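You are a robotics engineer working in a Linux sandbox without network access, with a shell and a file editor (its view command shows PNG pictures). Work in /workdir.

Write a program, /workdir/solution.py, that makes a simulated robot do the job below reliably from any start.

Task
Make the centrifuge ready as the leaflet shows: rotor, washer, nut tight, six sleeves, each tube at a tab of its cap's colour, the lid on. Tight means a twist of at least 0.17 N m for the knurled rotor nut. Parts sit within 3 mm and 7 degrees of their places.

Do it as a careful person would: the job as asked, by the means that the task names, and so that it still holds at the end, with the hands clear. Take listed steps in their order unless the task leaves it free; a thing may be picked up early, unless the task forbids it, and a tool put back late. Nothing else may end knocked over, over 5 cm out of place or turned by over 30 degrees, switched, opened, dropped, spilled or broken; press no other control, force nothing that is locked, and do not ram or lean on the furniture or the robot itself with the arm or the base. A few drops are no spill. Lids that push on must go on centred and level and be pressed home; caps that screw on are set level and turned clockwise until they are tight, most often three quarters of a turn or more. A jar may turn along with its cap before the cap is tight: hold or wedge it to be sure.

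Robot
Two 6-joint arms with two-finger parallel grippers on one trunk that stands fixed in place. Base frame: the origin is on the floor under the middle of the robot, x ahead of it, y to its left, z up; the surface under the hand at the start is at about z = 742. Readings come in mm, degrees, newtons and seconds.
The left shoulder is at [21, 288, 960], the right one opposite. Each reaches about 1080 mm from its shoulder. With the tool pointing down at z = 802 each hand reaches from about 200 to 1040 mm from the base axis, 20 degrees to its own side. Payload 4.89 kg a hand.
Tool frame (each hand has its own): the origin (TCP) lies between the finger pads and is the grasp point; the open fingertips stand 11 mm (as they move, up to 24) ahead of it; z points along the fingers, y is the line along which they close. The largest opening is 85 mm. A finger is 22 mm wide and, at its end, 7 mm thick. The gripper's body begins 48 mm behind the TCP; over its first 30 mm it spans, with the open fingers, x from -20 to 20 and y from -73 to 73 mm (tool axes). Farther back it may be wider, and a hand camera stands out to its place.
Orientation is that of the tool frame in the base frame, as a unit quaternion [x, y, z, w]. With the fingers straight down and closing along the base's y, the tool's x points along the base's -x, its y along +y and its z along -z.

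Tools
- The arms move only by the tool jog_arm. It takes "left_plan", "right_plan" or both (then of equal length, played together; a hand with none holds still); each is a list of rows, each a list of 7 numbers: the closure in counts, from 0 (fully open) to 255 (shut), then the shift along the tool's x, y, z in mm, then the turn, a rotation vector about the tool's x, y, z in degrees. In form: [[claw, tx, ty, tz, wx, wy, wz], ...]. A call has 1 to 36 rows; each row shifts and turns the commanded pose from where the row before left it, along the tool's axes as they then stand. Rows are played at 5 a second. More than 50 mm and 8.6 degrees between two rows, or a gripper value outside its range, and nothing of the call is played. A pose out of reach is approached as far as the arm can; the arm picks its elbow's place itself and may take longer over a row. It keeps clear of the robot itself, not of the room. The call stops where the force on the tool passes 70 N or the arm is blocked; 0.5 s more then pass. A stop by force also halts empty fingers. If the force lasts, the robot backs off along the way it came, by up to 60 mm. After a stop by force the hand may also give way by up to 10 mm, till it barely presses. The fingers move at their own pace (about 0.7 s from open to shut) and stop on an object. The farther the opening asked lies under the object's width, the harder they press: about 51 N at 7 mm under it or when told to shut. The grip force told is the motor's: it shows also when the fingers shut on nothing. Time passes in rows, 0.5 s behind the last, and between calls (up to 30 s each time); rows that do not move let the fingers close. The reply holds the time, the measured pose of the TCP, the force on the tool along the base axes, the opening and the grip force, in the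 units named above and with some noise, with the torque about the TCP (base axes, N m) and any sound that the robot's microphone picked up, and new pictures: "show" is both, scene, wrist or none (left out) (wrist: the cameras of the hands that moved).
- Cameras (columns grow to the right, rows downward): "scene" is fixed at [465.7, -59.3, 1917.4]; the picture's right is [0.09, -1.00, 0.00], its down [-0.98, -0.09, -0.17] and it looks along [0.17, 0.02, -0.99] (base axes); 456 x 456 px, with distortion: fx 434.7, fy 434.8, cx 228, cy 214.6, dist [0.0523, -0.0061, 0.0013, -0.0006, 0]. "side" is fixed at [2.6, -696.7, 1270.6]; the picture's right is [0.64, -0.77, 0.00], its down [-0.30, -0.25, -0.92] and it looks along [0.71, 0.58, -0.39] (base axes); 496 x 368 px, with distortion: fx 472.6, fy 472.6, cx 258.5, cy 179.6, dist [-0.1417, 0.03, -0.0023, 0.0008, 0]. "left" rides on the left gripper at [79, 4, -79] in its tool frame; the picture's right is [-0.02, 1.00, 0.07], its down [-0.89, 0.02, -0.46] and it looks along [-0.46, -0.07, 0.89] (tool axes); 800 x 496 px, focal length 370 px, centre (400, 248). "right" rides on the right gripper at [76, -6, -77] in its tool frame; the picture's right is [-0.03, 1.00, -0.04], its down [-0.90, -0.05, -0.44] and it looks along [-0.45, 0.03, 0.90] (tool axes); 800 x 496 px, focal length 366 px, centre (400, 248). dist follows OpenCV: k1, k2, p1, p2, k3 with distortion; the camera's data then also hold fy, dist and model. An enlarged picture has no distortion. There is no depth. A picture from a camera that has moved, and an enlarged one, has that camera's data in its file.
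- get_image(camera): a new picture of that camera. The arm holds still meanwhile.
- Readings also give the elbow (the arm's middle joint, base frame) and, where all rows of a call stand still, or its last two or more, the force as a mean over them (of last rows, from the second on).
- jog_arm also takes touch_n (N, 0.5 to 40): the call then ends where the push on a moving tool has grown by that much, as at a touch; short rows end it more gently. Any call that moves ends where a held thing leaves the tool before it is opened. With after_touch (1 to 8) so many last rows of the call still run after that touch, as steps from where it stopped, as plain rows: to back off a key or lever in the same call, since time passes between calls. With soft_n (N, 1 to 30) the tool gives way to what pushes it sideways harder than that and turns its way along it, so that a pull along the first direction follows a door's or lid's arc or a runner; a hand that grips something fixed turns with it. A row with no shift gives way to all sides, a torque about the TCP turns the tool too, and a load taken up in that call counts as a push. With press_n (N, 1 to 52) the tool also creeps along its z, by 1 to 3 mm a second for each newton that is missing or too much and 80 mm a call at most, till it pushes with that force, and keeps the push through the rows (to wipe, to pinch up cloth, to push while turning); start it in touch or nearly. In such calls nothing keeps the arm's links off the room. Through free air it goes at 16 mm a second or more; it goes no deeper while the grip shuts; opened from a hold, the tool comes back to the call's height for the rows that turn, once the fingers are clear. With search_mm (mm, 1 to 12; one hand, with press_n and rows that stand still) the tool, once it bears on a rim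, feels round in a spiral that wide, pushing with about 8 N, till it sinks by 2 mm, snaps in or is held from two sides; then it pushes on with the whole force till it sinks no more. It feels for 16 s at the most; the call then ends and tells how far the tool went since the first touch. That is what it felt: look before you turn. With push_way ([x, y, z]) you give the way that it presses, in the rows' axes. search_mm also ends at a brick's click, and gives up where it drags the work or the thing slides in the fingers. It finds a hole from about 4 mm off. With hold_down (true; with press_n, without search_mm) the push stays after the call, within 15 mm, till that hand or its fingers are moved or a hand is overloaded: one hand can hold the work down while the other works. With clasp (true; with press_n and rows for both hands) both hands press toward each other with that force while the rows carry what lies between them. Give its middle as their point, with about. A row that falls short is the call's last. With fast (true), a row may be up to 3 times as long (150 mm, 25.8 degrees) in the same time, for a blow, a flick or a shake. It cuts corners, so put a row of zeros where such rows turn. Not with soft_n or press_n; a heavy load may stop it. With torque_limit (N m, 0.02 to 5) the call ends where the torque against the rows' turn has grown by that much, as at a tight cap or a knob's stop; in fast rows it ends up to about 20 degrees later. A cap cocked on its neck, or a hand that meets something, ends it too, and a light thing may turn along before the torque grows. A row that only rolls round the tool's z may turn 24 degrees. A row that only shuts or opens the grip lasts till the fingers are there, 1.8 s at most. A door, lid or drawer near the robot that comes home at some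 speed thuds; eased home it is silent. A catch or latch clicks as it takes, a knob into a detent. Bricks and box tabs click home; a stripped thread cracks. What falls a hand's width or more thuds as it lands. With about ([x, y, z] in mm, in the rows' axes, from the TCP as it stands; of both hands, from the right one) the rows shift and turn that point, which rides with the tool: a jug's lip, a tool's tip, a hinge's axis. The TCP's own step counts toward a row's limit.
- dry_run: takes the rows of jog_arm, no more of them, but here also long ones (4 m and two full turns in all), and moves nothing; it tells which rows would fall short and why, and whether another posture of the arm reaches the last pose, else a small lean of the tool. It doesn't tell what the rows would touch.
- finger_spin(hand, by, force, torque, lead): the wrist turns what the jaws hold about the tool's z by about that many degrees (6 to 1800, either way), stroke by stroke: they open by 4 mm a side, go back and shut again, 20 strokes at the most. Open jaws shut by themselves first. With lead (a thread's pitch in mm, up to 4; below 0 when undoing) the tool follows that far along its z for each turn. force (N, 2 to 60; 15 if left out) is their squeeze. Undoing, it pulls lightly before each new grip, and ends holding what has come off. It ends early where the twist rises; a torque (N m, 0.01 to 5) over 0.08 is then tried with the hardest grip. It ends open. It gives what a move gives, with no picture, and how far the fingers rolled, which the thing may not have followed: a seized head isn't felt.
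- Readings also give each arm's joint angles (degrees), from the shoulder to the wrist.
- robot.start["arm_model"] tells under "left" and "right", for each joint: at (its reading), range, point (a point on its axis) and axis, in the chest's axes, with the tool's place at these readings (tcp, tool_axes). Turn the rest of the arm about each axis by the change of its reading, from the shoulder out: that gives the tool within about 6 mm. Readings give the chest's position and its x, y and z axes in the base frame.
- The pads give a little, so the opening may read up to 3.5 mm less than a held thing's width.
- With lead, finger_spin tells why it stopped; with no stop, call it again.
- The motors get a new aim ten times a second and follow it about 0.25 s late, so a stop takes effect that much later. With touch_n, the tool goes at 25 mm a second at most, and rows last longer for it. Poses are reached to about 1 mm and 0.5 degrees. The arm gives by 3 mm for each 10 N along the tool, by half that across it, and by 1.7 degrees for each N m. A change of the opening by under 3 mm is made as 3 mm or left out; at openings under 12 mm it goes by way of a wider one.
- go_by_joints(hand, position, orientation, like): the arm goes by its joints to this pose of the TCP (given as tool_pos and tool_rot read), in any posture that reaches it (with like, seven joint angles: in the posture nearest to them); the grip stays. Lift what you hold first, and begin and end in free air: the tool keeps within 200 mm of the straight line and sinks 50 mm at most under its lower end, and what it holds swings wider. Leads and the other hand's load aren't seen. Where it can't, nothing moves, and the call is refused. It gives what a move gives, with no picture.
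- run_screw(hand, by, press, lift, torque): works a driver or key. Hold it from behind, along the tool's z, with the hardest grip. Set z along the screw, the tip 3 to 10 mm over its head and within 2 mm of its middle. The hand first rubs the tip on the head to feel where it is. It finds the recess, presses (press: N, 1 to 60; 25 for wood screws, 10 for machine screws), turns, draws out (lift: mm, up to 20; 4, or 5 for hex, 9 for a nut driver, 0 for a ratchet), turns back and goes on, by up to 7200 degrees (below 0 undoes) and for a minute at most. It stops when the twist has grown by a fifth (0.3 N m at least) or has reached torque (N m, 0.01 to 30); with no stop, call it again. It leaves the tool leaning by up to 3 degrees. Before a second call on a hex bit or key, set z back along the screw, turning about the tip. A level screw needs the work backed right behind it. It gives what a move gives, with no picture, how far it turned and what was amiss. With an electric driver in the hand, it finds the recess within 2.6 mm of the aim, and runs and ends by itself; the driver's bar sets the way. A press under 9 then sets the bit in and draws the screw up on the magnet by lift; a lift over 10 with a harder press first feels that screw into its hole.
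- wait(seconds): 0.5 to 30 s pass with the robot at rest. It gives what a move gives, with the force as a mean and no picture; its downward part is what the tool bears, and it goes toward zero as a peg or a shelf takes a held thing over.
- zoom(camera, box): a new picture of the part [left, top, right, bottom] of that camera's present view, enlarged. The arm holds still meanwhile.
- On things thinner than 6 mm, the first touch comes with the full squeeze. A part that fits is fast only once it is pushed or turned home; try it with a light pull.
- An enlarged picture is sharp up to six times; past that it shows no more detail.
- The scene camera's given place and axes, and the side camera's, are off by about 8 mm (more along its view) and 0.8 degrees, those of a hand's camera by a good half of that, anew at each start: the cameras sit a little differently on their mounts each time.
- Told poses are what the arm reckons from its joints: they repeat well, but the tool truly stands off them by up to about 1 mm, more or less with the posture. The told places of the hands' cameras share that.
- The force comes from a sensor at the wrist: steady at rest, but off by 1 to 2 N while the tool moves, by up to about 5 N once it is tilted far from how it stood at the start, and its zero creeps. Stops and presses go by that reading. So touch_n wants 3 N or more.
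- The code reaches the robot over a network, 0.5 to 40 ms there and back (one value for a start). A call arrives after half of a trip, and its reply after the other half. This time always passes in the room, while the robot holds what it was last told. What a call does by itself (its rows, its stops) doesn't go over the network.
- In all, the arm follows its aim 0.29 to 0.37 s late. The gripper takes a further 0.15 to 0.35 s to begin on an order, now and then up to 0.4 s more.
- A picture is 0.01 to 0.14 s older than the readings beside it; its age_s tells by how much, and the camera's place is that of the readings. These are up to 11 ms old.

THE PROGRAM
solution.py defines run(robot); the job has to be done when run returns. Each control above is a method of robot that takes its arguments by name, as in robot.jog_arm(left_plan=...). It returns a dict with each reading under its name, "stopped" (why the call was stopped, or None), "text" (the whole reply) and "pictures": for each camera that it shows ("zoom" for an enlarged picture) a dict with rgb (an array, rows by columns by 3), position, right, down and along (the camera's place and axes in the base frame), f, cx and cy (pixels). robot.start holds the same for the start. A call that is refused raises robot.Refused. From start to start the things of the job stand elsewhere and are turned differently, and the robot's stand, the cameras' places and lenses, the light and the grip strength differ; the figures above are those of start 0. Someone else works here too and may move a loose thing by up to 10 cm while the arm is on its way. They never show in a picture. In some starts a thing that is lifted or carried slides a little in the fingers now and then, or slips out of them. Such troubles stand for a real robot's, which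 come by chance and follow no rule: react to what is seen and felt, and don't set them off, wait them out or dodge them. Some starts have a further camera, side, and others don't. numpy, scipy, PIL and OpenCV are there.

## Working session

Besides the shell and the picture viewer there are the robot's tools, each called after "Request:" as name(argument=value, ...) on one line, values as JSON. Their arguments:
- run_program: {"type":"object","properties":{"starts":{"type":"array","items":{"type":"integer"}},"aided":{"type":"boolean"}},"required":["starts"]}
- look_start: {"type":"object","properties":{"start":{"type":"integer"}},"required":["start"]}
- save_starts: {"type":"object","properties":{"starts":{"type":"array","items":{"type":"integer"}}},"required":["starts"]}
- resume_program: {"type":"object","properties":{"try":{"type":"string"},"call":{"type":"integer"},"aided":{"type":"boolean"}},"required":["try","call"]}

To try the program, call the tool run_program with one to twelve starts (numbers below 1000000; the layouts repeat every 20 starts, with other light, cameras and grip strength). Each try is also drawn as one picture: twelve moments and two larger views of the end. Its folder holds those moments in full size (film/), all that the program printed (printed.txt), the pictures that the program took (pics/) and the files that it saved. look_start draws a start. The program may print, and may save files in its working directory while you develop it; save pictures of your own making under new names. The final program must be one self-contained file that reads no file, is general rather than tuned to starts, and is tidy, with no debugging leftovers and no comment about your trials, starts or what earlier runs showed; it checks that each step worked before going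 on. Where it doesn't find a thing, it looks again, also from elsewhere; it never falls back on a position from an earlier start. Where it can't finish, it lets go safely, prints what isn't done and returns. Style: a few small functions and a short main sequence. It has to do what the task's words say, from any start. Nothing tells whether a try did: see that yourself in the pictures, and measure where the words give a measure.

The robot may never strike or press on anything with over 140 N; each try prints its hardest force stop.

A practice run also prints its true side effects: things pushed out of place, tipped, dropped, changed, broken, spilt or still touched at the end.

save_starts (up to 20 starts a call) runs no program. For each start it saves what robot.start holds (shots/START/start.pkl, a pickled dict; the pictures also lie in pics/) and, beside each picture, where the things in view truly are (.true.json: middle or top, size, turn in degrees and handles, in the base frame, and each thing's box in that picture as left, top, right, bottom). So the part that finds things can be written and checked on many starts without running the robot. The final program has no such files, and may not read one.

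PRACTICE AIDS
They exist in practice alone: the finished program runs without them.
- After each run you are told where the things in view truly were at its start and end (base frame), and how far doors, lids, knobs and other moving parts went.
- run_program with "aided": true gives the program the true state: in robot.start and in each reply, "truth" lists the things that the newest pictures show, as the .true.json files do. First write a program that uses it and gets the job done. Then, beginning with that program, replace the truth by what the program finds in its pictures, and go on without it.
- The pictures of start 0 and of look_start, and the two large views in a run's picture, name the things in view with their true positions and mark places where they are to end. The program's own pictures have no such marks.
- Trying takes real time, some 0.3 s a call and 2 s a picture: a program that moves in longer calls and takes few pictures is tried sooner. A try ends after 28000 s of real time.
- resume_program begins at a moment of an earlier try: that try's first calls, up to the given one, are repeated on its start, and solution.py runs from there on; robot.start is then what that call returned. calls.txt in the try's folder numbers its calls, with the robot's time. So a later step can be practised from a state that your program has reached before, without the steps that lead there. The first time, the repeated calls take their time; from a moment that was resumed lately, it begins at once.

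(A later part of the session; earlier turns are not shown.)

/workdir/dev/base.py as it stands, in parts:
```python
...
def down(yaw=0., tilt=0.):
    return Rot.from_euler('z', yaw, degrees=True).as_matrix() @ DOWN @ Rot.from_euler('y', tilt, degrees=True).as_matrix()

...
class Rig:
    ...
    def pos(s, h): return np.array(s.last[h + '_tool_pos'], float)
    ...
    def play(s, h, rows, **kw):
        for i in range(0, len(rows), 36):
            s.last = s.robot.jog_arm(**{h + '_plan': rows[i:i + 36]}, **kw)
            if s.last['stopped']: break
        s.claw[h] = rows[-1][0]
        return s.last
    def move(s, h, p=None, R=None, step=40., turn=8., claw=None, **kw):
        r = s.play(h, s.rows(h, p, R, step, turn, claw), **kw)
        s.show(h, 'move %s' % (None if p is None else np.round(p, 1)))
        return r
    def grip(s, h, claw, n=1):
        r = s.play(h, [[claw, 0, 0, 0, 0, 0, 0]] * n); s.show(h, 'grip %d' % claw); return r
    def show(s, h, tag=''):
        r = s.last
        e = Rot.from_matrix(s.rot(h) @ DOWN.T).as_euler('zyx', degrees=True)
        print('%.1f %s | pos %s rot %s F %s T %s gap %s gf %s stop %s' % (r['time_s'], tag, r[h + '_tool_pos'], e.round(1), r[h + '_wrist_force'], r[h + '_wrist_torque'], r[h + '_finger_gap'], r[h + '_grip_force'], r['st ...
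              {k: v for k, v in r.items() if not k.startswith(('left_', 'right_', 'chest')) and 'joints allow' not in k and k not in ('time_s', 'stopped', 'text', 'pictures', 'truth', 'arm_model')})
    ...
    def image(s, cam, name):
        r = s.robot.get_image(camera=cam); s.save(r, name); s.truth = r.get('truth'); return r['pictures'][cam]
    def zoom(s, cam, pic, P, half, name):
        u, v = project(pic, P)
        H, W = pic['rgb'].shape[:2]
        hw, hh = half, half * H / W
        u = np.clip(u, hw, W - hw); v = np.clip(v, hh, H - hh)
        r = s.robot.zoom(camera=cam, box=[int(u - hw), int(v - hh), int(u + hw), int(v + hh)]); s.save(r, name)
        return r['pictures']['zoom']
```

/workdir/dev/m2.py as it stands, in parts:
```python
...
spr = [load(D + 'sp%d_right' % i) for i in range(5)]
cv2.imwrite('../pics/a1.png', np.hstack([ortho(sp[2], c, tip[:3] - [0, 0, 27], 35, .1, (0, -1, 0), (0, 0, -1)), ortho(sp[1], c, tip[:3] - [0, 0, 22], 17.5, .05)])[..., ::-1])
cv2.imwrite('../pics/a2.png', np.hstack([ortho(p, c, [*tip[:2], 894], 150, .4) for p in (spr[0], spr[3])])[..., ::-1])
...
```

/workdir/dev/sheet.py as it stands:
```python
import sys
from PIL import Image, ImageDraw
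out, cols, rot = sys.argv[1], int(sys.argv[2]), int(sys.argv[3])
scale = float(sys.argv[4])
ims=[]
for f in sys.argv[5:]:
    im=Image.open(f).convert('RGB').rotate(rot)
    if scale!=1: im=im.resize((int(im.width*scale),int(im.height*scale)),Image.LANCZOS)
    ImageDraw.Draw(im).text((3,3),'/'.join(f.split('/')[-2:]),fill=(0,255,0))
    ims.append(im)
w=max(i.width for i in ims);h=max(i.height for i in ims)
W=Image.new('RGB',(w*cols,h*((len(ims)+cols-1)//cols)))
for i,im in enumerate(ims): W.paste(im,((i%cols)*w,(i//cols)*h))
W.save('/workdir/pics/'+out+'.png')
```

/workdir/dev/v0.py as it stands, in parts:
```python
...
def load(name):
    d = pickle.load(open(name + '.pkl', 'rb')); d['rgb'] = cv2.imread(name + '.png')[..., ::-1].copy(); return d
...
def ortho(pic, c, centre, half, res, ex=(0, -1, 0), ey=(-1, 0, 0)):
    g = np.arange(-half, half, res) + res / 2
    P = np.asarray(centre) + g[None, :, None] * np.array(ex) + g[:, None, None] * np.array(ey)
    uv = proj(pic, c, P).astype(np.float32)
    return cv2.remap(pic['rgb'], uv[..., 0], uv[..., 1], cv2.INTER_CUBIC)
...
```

View /workdir/pics/a1.png

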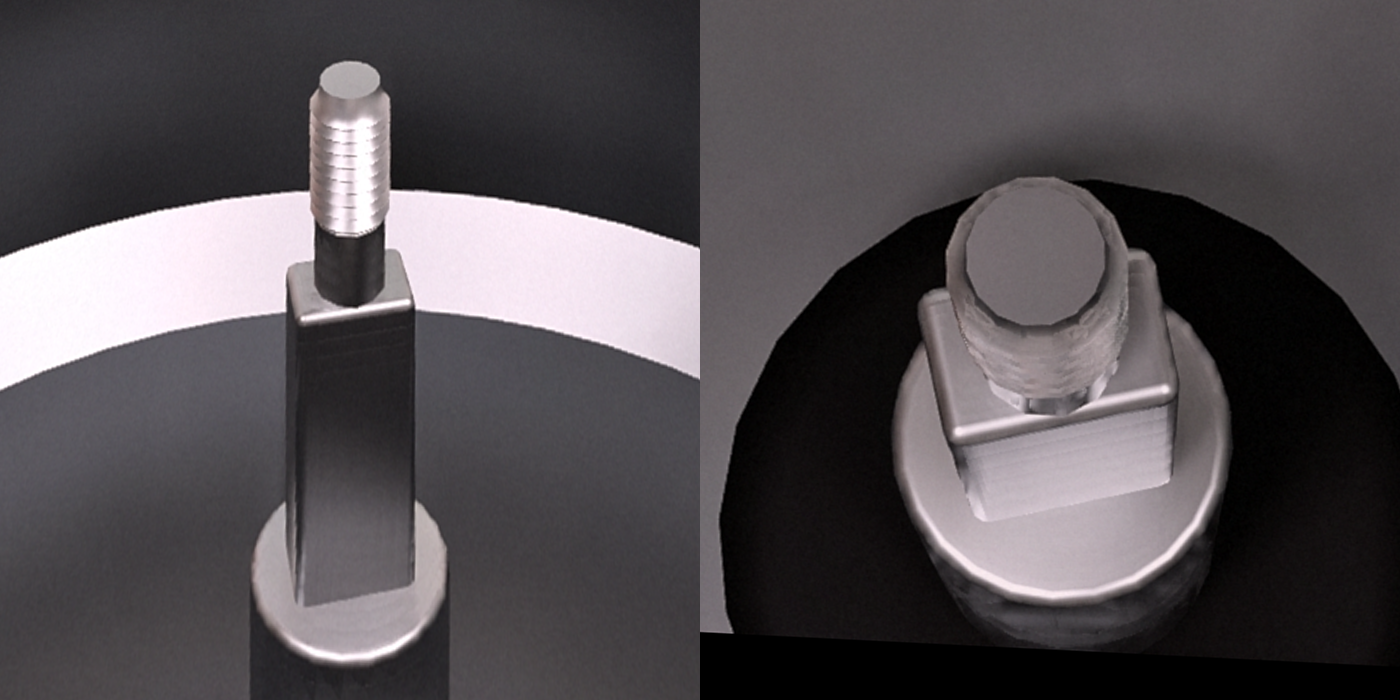

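View /workdir/pics/a2.png

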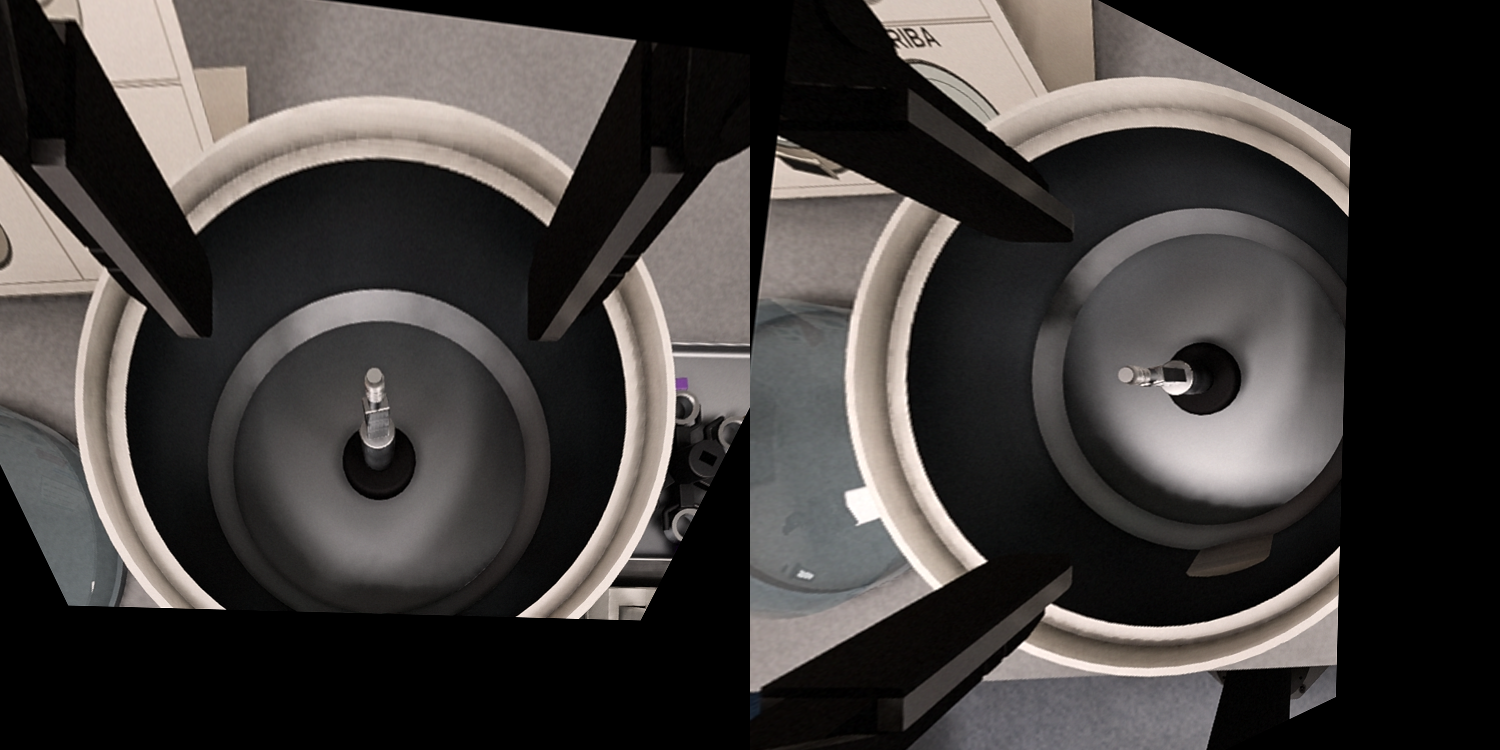

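```bash
cd /workdir
cat > dev/e3.py <<'E'
def run(robot):
    g = Rig(robot); h = 'right'
    def tr(name):
        r = robot.get_image(camera='scene')
        print('   TRUTH', [(t['centre'], t['yaw'], t['tilt'], t['foot_top_z']) for t in r['truth'] if name in t['name']])
    def cl(gap): return int(round(255 * (1 - gap / 85.3)))
    def txt(): print('   TEXT', [l for l in g.last['text'].split('\n') if not l.startswith(('left_', 'right_', 'chest', 'time'))])
    def go(p, R=None, **kw):
        g.move(h, p, R, **kw)
    def fine(p, R):
        g.move(h, p, R)
        g.grip(h, g.claw[h], 2)
        if np.linalg.norm((g.pos(h) - p)[:2]) > .45: g.move(h, p, R)
    def shot(name, P, half):
        pic = g.image(h, name); g.zoom(h, pic, P, half, name)
    Z = np.array([0, 0, 1.])
    t0 = time.time()
    g.move('left', [500, 450, 1050], down(0))
    S = np.array([772.35, -45.05, 893.5]); Ro = np.array([783.15, -300.9, 775.5]); W = np.array([832.35, -431.05, 758.9]); N = np.array([744.25, -448.1, 765.1])
    R = down(-20)
    go(Ro + 60 * Z, R, claw=cl(44)); fine(Ro + 8.5 * Z, R)
    g.grip(h, 255); shot('rotgrip', Ro, 400)
    go(Ro + 180 * Z); R = down(18.5); fine(S + (8 + 38.5) * Z, R); shot('rothover', S, 200); tr('six')
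    go(S + (-48 + 38.5 - 3) * Z, R, step=4, touch_n=12); txt(); tr('six')
    if g.pos(h)[2] > S[2] - 48 + 38.5 + 2:
        g.play(h, [[255, 0, 0, 0, 0, 0, 0]] * 5, press_n=15, search_mm=3); g.show(h, 'search'); txt(); tr('six')
        go(np.r_[g.pos(h)[:2], S[2] - 48 + 38.5 - 3], R, step=4, touch_n=12); txt(); tr('six')
    g.grip(h, cl(44)); go(S + 80 * Z, R); shot('rotin', S - 30 * Z, 200); tr('six')
    R = down(-3)
    go(W + 190 * Z, R); go(W + 70 * Z, R, claw=cl(42)); shot('wlook', W, 100); fine(W + 14.5 * Z, R); g.grip(h, 255); go(W + 190 * Z, R)
    fine(S + (8 + 19.5) * Z, R); shot('whover', S + 8 * Z, 130); tr('washer')
    go(S + (-18 + 24.5) * Z, R, step=4, touch_n=10); txt(); tr('washer')
    if g.pos(h)[2] > S[2] + 10:
        g.play(h, [[255, 0, 0, 0, 0, 0, 0]] * 5, press_n=10, search_mm=3); g.show(h, 'search'); txt(); tr('washer')
    g.grip(h, cl(42)); go(S + 70 * Z, R); shot('win', S - 10 * Z, 80); tr('washer')
    go(N + 190 * Z, R); go(N + 70 * Z, R, claw=cl(48)); shot('nlook', N, 100); fine(N + 7.5 * Z, R); g.grip(h, 255); go(N + 190 * Z, R)
    fine(S + (8 + 27.5) * Z, R); shot('nhover', S + 15 * Z, 150)
    go(S + (-10 + 27.5) * Z, R, step=1.5, touch_n=5); txt(); shot('ntouch', S + 15 * Z, 150)
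    for i in range(5):
        g.last = robot.finger_spin(hand=h, by=1440, force=20, torque=0.28, lead=1.25); g.show(h, 'spin'); txt()
        shot('nspin%d' % i, S, 150)
        if 'twist' in g.last['text'] or g.last['stopped']: break
    print(time.time() - t0)
E
cat dev/base.py dev/e3.py > solution.py
```

```text
(no output)
```

Request:
run_program(starts=[0], aided=true)

```text
start 0: the program ran to its end; ended at 292 s after 73 calls; force stops 0; side effects: the hand isn't clear of spin nut; picture: runs/004_start0/film.png
truly, at the start (base frame, mm): benchtop centrifuge middle [765.0, -45.0, 818.0], turned -78.0 degrees; six-armed rotor middle [783.0, -300.0, 761.0], turned -116.0 degrees; rotor washer middle [832.0, -430.0, 757.0], turned -93.0 degrees; tube sleeve middle [657.0, -244.0, 780.0], turned 109.0 degrees; red-capped sample tube middle [608.0, -287.0, 790.0], turned 178.0 degrees; tube sleeve middle [656.0, -287.0, 780.0], turned -67.0 degrees; yellow-capped sample tube middle [606.0, -373.0, 790.0], turned 133.0 degrees; tube sleeve middle [656.0, -330.0, 780.0], turned 2.0 degrees; purple-capped sample tube middle [608.0, -244.0, 790.0], turned 155.0 degrees; tube sleeve middle [655.0, -373.0, 780.0], turned -45.0 degrees; red-capped sample tube middle [605.0, -459.0, 790.0], turned 36.0 degrees; tube sleeve middle [655.0, -416.0, 780.0], turned 173.0 degrees; yellow-capped sample tube middle [607.0, -330.0, 790.0], turned 33.0 degrees; tube sleeve middle [654.0, -459.0, 780.0], turned 73.0 degrees; purple-capped sample tube middle [606.0, -416.0, 790.0], turned -85.0 degrees; domed centrifuge lid middle [708.0, 308.0, 784.0], turned -90.0 degrees
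truly, at the end (base frame, mm): benchtop centrifuge middle [765.0, -45.0, 818.0], turned -78.0 degrees; six-armed rotor middle [772.0, -44.0, 861.0], turned -78.0 degrees; rotor washer middle [772.0, -43.0, 878.0], turned -92.0 degrees; tube sleeve middle [657.0, -244.0, 780.0], turned 109.0 degrees; red-capped sample tube middle [608.0, -287.0, 790.0], turned 178.0 degrees; tube sleeve middle [656.0, -287.0, 780.0], turned -67.0 degrees; yellow-capped sample tube middle [606.0, -373.0, 790.0], turned 133.0 degrees; tube sleeve middle [656.0, -330.0, 780.0], turned 2.0 degrees; purple-capped sample tube middle [608.0, -244.0, 790.0], turned 155.0 degrees; tube sleeve middle [655.0, -373.0, 780.0], turned -45.0 degrees; red-capped sample tube middle [605.0, -459.0, 790.0], turned 36.0 degrees; tube sleeve middle [655.0, -416.0, 780.0], turned 173.0 degrees; yellow-capped sample tube middle [607.0, -330.0, 790.0], turned 33.0 degrees; tube sleeve middle [654.0, -459.0, 780.0], turned 73.0 degrees; purple-capped sample tube middle [606.0, -416.0, 790.0], turned -85.0 degrees; domed centrifuge lid middle [708.0, 308.0, 784.0], turned -90.0 degrees
0 stop None {}
53.6 grip 255 | pos [745.4, -446.5, 778.7] rot [-2.7 -0.5  0.1] F [-1.4, 3.3, 21.5] T [-0.24, 0.08, -0.02] gap 33.5 gf 47.9 stop None {}
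55.3 move [ 744.2 -448.1  955.1] | pos [743.7, -449.3, 945.5] rot [-3.3  0.2  0.5] F [-0.1, -1.0, -0.1] T [0.13, -0.02, -0.01] gap 33.5 gf 48.4 stop None {}
58.3 move [772.4 -45.  929. ] | pos [772.2, -45.7, 927.4] rot [-2.9  0.3  0. ] F [0.3, -0.6, -0.3] T [0.08, 0.03, -0.01] gap 33.5 gf 47.6 stop None {}
59.3 grip 255 | pos [772.3, -46.2, 927.6] rot [-2.9  0.3  0. ] F [0.2, -0.6, -0.4] T [0.09, 0.03, -0.01] gap 33.5 gf 47.9 stop None {}
60.2 move [772.4 -45.  929. ] | pos [772.9, -44.5, 929.1] rot [-2.9 -0.1 -0. ] F [-0.3, -0.4, -0.3] T [0.07, -0.04, 0.0] gap 33.5 gf 48.0 stop None {}
62.1 move [772.4 -45.  911. ] | pos [772.7, -44.8, 924.8] rot [-2.9 -0.1 -0. ] F [-0.8, -1.6, 1.1] T [0.2, -0.1, 0.01] gap 33.5 gf 48.3 stop stopped in row 6 (right hand): the force on the tool changed by as much as was asked; the commanded pose now lies on the row's line, as far along as the tool got {'stopped in row 6 (right hand)': "the force on the tool changed by as much as was asked; the commanded pose now lies on the row's line, as far along as the tool got"}
   TEXT ["right joints allow a turn about the tool's z of: [150.0, -190.0]", "stopped in row 6 (right hand): the force on the tool changed by as much as was asked; the commanded pose now lies on the row's line, as far along as the tool got"]
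130.0 spin | pos [772.3, -44.8, 923.4] rot [-1.331e+02  1.000e-01 -3.000e-01] F [-1.1, -0.3, -0.4] T [0.04, -0.15, 0.0] gap 49.3 gf 0.0 stop None {'fingers rolled': 1030.0, 'strokes': 7}
   TEXT ['fingers rolled: 1030.0', 'strokes: 7']
196.1 spin | pos [772.4, -45.1, 920.0] rot [-132.6    0.3    0.6] F [-0.9, -0.7, 0.7] T [0.09, -0.12, 0.0] gap 47.2 gf 0.1 stop None {'fingers rolled': 900.0, 'strokes': 6}
   TEXT ['fingers rolled: 900.0', 'strokes: 6']
264.7 spin | pos [772.1, -45.0, 918.6] rot [-1.326e+02  1.000e-01  5.000e-01] F [-0.4, -0.4, 0.1] T [0.05, -0.06, -0.01] gap 46.8 gf 0.1 stop None {'fingers rolled': 900.0, 'strokes': 6}
   TEXT ['fingers rolled: 900.0', 'strokes: 6']
291.5 spin | pos [772.2, -45.1, 918.1] rot [-71.    0.    0.7] F [-0.5, -0.3, -0.1] T [0.04, -0.09, 0.0] gap 46.1 gf 0.0 stop the twist at the wrist rose to the torque asked for {'fingers rolled': 129.0, 'strokes': 3}
   TEXT ['fingers rolled: 129.0', 'strokes: 3', 'stopped: the twist at the wrist rose to the torque asked for']
455.56094336509705
```

```bash
cd /workdir; d=$(ls -d runs/* | tail -1); cut -c1-460 $d/printed.txt | sed 's/stop None//'
```

```text
2.3 move [ 500  450 1050] | pos [499.0, 450.3, 1050.7] rot [ 0.   0.  -0.2] F [-0.3, -0.5, 0.0] T [0.09, -0.05, 0.0] gap 85.3 gf 0.1  {}
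5.8 move [ 783.2 -300.9  835.5] | pos [782.8, -301.0, 836.8] rot [-19.9   0.1  -0.1] F [-0.6, -0.8, 0.1] T [0.1, -0.08, 0.0] gap 44.3 gf 0.1  {}
7.8 move [ 783.2 -300.9  784. ] | pos [783.8, -300.9, 783.2] rot [-19.9   0.1  -0.1] F [-0.5, -0.2, 0.0] T [0.01, -0.06, 0.01] gap 44.3 gf 0.0  {}
8.8 grip 123 | pos [783.8, -300.9, 783.2] rot [-19.9   0.1  -0.1] F [-0.4, 0.1, -0.2] T [-0.01, -0.06, 0.01] gap 44.3 gf 0.1  {}
9.7 move [ 783.2 -300.9  784. ] | pos [783.9, -300.8, 783.4] rot [-19.9  -0.5   0. ] F [-0.2, -0.1, 0.1] T [0.01, -0.03, 0.0] gap 44.3 gf 0.1  {}
11.1 grip 255 | pos [783.5, -300.9, 783.5] rot [-19.9  -0.5   0. ] F [-0.7, -0.3, -0.3] T [0.04, -0.05, 0.0] gap 29.9 gf 50.6  {}
12.9 move [ 783.2 -300.9  955.5] | pos [783.2, -301.2, 955.4] rot [-19.9  -0.5   0. ] F [0.2, -0.1, -1.8] T [0.01, 0.03, -0.01] gap 29.9 gf 50.8  {}
15.0 move [772.4 -45.  940. ] | pos [772.9, -44.4, 940.8] rot [18.4  0.2 -0. ] F [0.3, -0.7, -1.5] T [0.13, 0.04, -0.01] gap 29.9 gf 50.4  {}
16.1 grip 255 | pos [773.1, -44.9, 940.6] rot [18.3  0.3  0.2] F [-0.2, -0.9, -0.7] T [0.11, -0.05, -0.01] gap 29.9 gf 50.8  {}
16.9 move [772.4 -45.  940. ] | pos [772.2, -45.0, 940.9] rot [18.3 -0.3 -0.3] F [-0.3, -0.6, -1.2] T [0.09, -0.04, -0.01] gap 29.9 gf 50.9  {}
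   TRUTH [([772.0, -44.0, 918.0], -78.0, 1, [902.0, 934.0])]
20.7 move [772.4 -45.  881. ] | pos [773.0, -44.9, 883.2] rot [18.8  0.1  0.1] F [-2.0, -1.1, 4.1] T [0.07, -0.08, 0.01] gap 29.9 gf 51.1  {}
   TEXT ["right joints allow a turn about the tool's z of: [170.0, -170.0]"]
   TRUTH [([772.0, -44.0, 861.0], -78.0, 0, [845.0, 876.0])]
22.4 grip 123 | pos [773.0, -44.9, 883.3] rot [18.8  0.3  0.2] F [-0.4, -0.5, -0.3] T [0.08, -0.05, 0.01] gap 43.6 gf 0.0  {}
23.6 move [772.4 -45.  973.5] | pos [772.0, -45.0, 970.7] rot [18.3  0.1  0.2] F [-0.4, -0.6, -0.9] T [0.07, -0.05, 0.0] gap 43.6 gf 0.0  {}
   TRUTH [([772.0, -44.0, 861.0], -78.0, 0, [846.0, 876.0])]
26.4 move [ 832.4 -431.   948.9] | pos [832.2, -432.2, 950.1] rot [-2.9 -0.1 -0.2] F [0.4, -0.2, 0.4] T [0.0, 0.07, 0.01] gap 43.6 gf 0.1  {}
27.8 move [ 832.4 -431.   828.9] | pos [833.1, -430.1, 828.8] rot [-2.9 -0.1 -0.2] F [0.3, -0.2, 0.3] T [0.04, 0.04, 0.01] gap 43.6 gf 0.0  {}
28.9 move [ 832.4 -431.   773.4] | pos [831.9, -430.2, 773.9] rot [-2.9 -0.   0.3] F [-1.1, -1.0, 0.9] T [0.14, -0.17, 0.01] gap 43.6 gf 0.1  {}
30.0 grip 129 | pos [831.9, -430.2, 773.9] rot [-2.9 -0.   0.3] F [-1.0, -0.4, 0.8] T [0.06, -0.13, 0.01] gap 43.6 gf 0.1  {}
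30.8 move [ 832.4 -431.   773.4] | pos [832.1, -431.2, 772.7] rot [-3.4 -0.   0.2] F [-0.3, -0.2, -0.1] T [0.02, -0.03, 0.01] gap 43.6 gf 0.1  {}
32.9 grip 255 | pos [832.4, -432.1, 773.0] rot [-3.4 -0.1 -0.1] F [0.2, -0.7, 0.7] T [0.1, -0.01, 0.01] gap 28.1 gf 51.0  {}
34.6 move [ 832.4 -431.   948.9] | pos [832.6, -431.1, 948.4] rot [-2.9  0.3  0.4] F [0.1, -0.4, -0.5] T [0.05, 0.01, 0.0] gap 28.1 gf 50.7  {}
37.4 move [772.4 -45.  921. ] | pos [772.6, -44.8, 919.3] rot [-3.  -0.3 -0. ] F [0.0, -0.9, 0.8] T [0.12, 0.0, -0.01] gap 28.1 gf 50.4  {}
38.4 grip 255 | pos [772.8, -45.3, 919.5] rot [-3.  -0.3 -0. ] F [-0.1, -0.9, 0.8] T [0.13, -0.02, 0.0] gap 28.1 gf 51.1  {}
39.3 move [772.4 -45.  921. ] | pos [772.4, -45.4, 921.1] rot [-3.   0.2 -0.1] F [0.3, -0.6, -0.1] T [0.09, 0.03, 0.0] gap 28.1 gf 51.0  {}
   TRUTH [([771.0, -44.0, 905.0], -93.0, 0, [902.0, 908.0])]
41.2 move [772.4 -45.  900. ] | pos [772.4, -44.5, 900.8] rot [-3.  -0.2 -0. ] F [-0.9, -0.3, 0.0] T [0.05, -0.13, 0.01] gap 28.1 gf 50.9  {}
   TEXT ["right joints allow a turn about the tool's z of: [150.0, -190.0]"]
   TRUTH [([771.0, -44.0, 885.0], -93.0, 0, [882.0, 888.0])]
42.5 grip 129 | pos [772.4, -44.3, 900.1] rot [-3.  -0.2 -0. ] F [-0.7, -0.2, 0.1] T [0.03, -0.09, 0.0] gap 42.5 gf 0.0  {}
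43.5 move [772.4 -45.  963.5] | pos [772.1, -45.7, 964.1] rot [-3.   0.2 -0.1] F [0.0, -0.5, -0.2] T [0.08, 0.0, -0.01] gap 42.5 gf 0.0  {}
   TRUTH [([772.0, -43.0, 878.0], -92.0, 0, [876.0, 881.0])]
46.6 move [ 744.2 -448.1  955.1] | pos [744.1, -448.2, 954.5] rot [-3.  -0.2  0.2] F [-0.1, 0.2, -0.4] T [-0.05, -0.01, -0.01] gap 42.5 gf 0.0  {}
47.9 move [ 744.2 -448.1  835.1] | pos [744.9, -448.2, 835.4] rot [-3.   0.  -0.3] F [0.2, -0.1, 0.4] T [0.01, 0.03, 0.0] gap 47.2 gf 0.2  {}
49.0 move [ 744.2 -448.1  772.6] | pos [744.3, -449.2, 776.2] rot [-3.   0.1 -0.2] F [-2.4, -2.4, 9.5] T [-0.14, 0.11, -0.02] gap 47.9 gf 2.7  {}
50.1 grip 112 | pos [744.3, -449.3, 776.1] rot [-3.   0.1 -0.3] F [-2.0, -2.4, 9.3] T [-0.16, 0.09, -0.02] gap 47.9 gf 2.3  {}
50.9 move [ 744.2 -448.1  772.6] | pos [745.0, -448.1, 772.7] rot [-3.   0.  -0.3] F [-0.5, -2.6, 8.7] T [-0.06, 0.01, 0.03] gap 49.0 gf 3.0  {}
53.6 grip 255 | pos [745.4, -446.5, 778.7] rot [-2.7 -0.5  0.1] F [-1.4, 3.3, 21.5] T [-0.24, 0.08, -0.02] gap 33.5 gf 47.9  {}
55.3 move [ 744.2 -448.1  955.1] | pos [743.7, -449.3, 945.5] rot [-3.3  0.2  0.5] F [-0.1, -1.0, -0.1] T [0.13, -0.02, -0.01] gap 33.5 gf 48.4  {}
58.3 move [772.4 -45.  929. ] | pos [772.2, -45.7, 927.4] rot [-2.9  0.3  0. ] F [0.3, -0.6, -0.3] T [0.08, 0.03, -0.01] gap 33.5 gf 47.6  {}
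59.3 grip 255 | pos [772.3, -46.2, 927.6] rot [-2.9  0.3  0. ] F [0.2, -0.6, -0.4] T [0.09, 0.03, -0.01] gap 33.5 gf 47.9  {}
60.2 move [772.4 -45.  929. ] | pos [772.9, -44.5, 929.1] rot [-2.9 -0.1 -0. ] F [-0.3, -0.4, -0.3] T [0.07, -0.04, 0.0] gap 33.5 gf 48.0  {}
62.1 move [772.4 -45.  911. ] | pos [772.7, -44.8, 924.8] rot [-2.9 -0.1 -0. ] F [-0.8, -1.6, 1.1] T [0.2, -0.1, 0.01] gap 33.5 gf 48.3 stop stopped in row 6 (right hand): the force on the tool changed by as much as was asked; the commanded pose now lies on the row's line, as far along as the tool got {'stopped in row 6 (right hand)': "the force on the tool changed by as much as was asked; the commanded pose now lies on the row's line, as far along as the 
   TEXT ["right joints allow a turn about the tool's z of: [150.0, -190.0]", "stopped in row 6 (right hand): the force on the tool changed by as much as was asked; the commanded pose now lies on the row's line, as far along as the tool got"]
130.0 spin | pos [772.3, -44.8, 923.4] rot [-1.331e+02  1.000e-01 -3.000e-01] F [-1.1, -0.3, -0.4] T [0.04, -0.15, 0.0] gap 49.3 gf 0.0  {'fingers rolled': 1030.0, 'strokes': 7}
   TEXT ['fingers rolled: 1030.0', 'strokes: 7']
196.1 spin | pos [772.4, -45.1, 920.0] rot [-132.6    0.3    0.6] F [-0.9, -0.7, 0.7] T [0.09, -0.12, 0.0] gap 47.2 gf 0.1  {'fingers rolled': 900.0, 'strokes': 6}
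   TEXT ['fingers rolled: 900.0', 'strokes: 6']
264.7 spin | pos [772.1, -45.0, 918.6] rot [-1.326e+02  1.000e-01  5.000e-01] F [-0.4, -0.4, 0.1] T [0.05, -0.06, -0.01] gap 46.8 gf 0.1  {'fingers rolled': 900.0, 'strokes': 6}
   TEXT ['fingers rolled: 900.0', 'strokes: 6']
291.5 spin | pos [772.2, -45.1, 918.1] rot [-71.    0.    0.7] F [-0.5, -0.3, -0.1] T [0.04, -0.09, 0.0] gap 46.1 gf 0.0 stop the twist at the wrist rose to the torque asked for {'fingers rolled': 129.0, 'strokes': 3}
   TEXT ['fingers rolled: 129.0', 'strokes: 3', 'stopped: the twist at the wrist rose to the torque asked for']
455.56094336509705
```

```bash
cd /workdir/runs/004_start0; cat calls.txt | tail -32 | tr '\n' ';'; python3 ../../dev/sheet.py a1 3 180 0.7 rotgrip_right.png rothover_right.png rotin_right.png whover_right.png whover_zoom.png win_zoom.png nlook_right.png nhover_right.png nhover_zoom.png ntouch_zoom.png nspin1_zoom.png nspin3_zoom.png
```

```text
42 43.5 s get_image;43 43.6 s zoom;44 43.6 s get_image;45 46.6 s jog_arm;46 47.9 s jog_arm;47 47.9 s get_image;48 47.9 s zoom;49 49.0 s jog_arm;50 50.1 s jog_arm;51 50.9 s jog_arm;52 53.6 s jog_arm;53 55.3 s jog_arm;54 58.3 s jog_arm;55 59.3 s jog_arm;56 60.2 s jog_arm;57 60.2 s get_image;58 60.2 s zoom;59 62.1 s jog_arm;60 62.1 s get_image;61 62.1 s zoom;62 130.0 s finger_spin;63 130.0 s get_image;64 130.1 s zoom;65 196.1 s finger_spin;66 196.2 s get_image;67 196.2 s zoom;68 264.7 s finger_spin;69 264.8 s get_image;70 264.8 s zoom;71 291.5 s finger_spin;72 291.5 s get_image;73 291.6 s zoom;
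```

View /workdir/pics/a1.png

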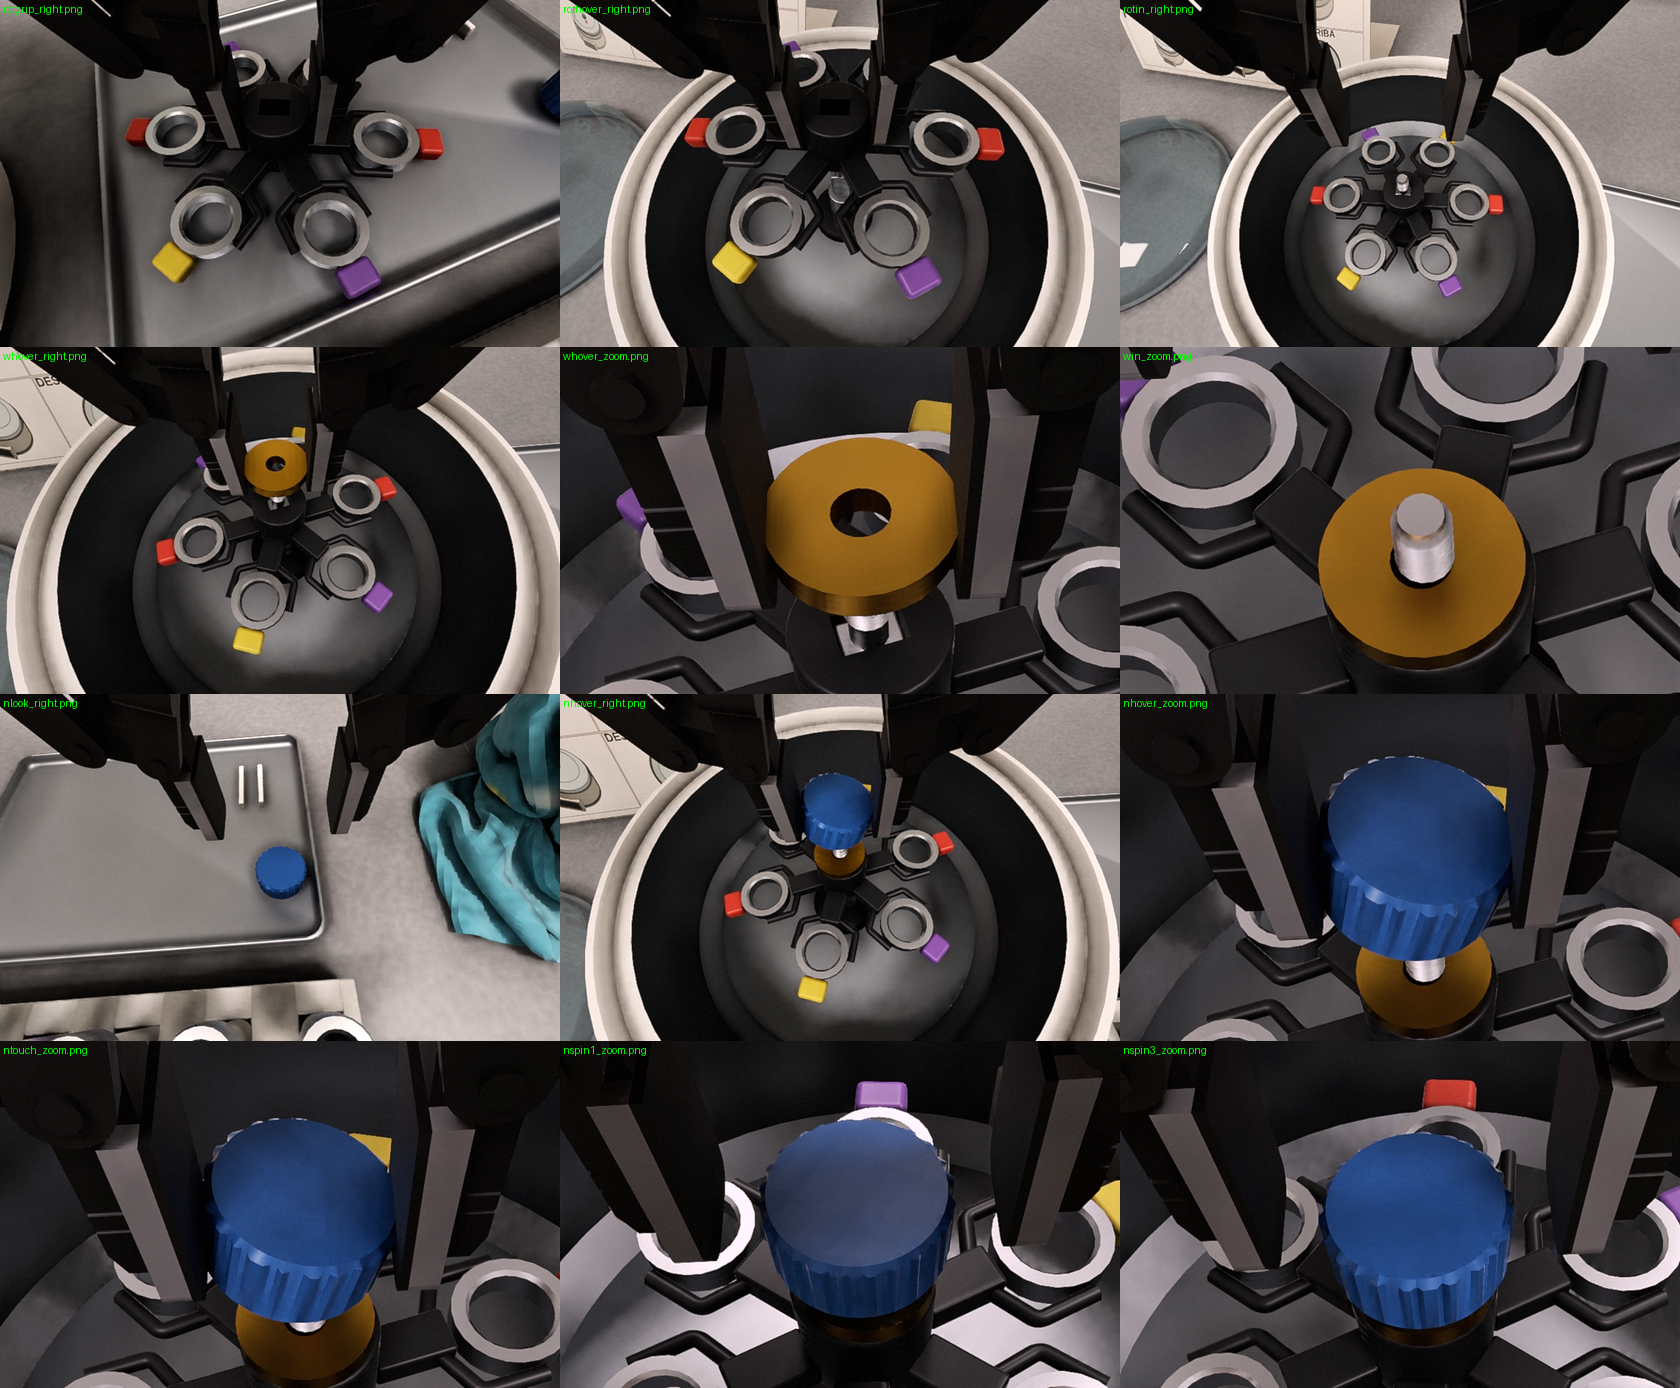

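```bash
cd /workdir
cat > dev/m3.py <<'E'
from v0 import *
ims=[]
for s in range(20):
    d=pickle.load(open(f'../shots/{s}/start.pkl','rb')); p=d['pictures']['right']
    T={t['name']:t for f in glob.glob(f'../shots/{s}/pics/*.true.json') for t in json.load(open(f))['things']}
    c=np.array(T['six-armed rotor']['centre'])+[-90,-50,10]
    im=ortho(p,np.zeros(6),c,190,1).copy(); cv2.putText(im,str(s),(5,20),0,.7,(0,255,0),2); ims.append(im)
cv2.imwrite('../pics/a1.png',np.vstack([np.hstack(ims[i:i+5]) for i in range(0,20,5)])[...,::-1])
E
cd dev; python3 m3.py
```

```text
(no output)
```

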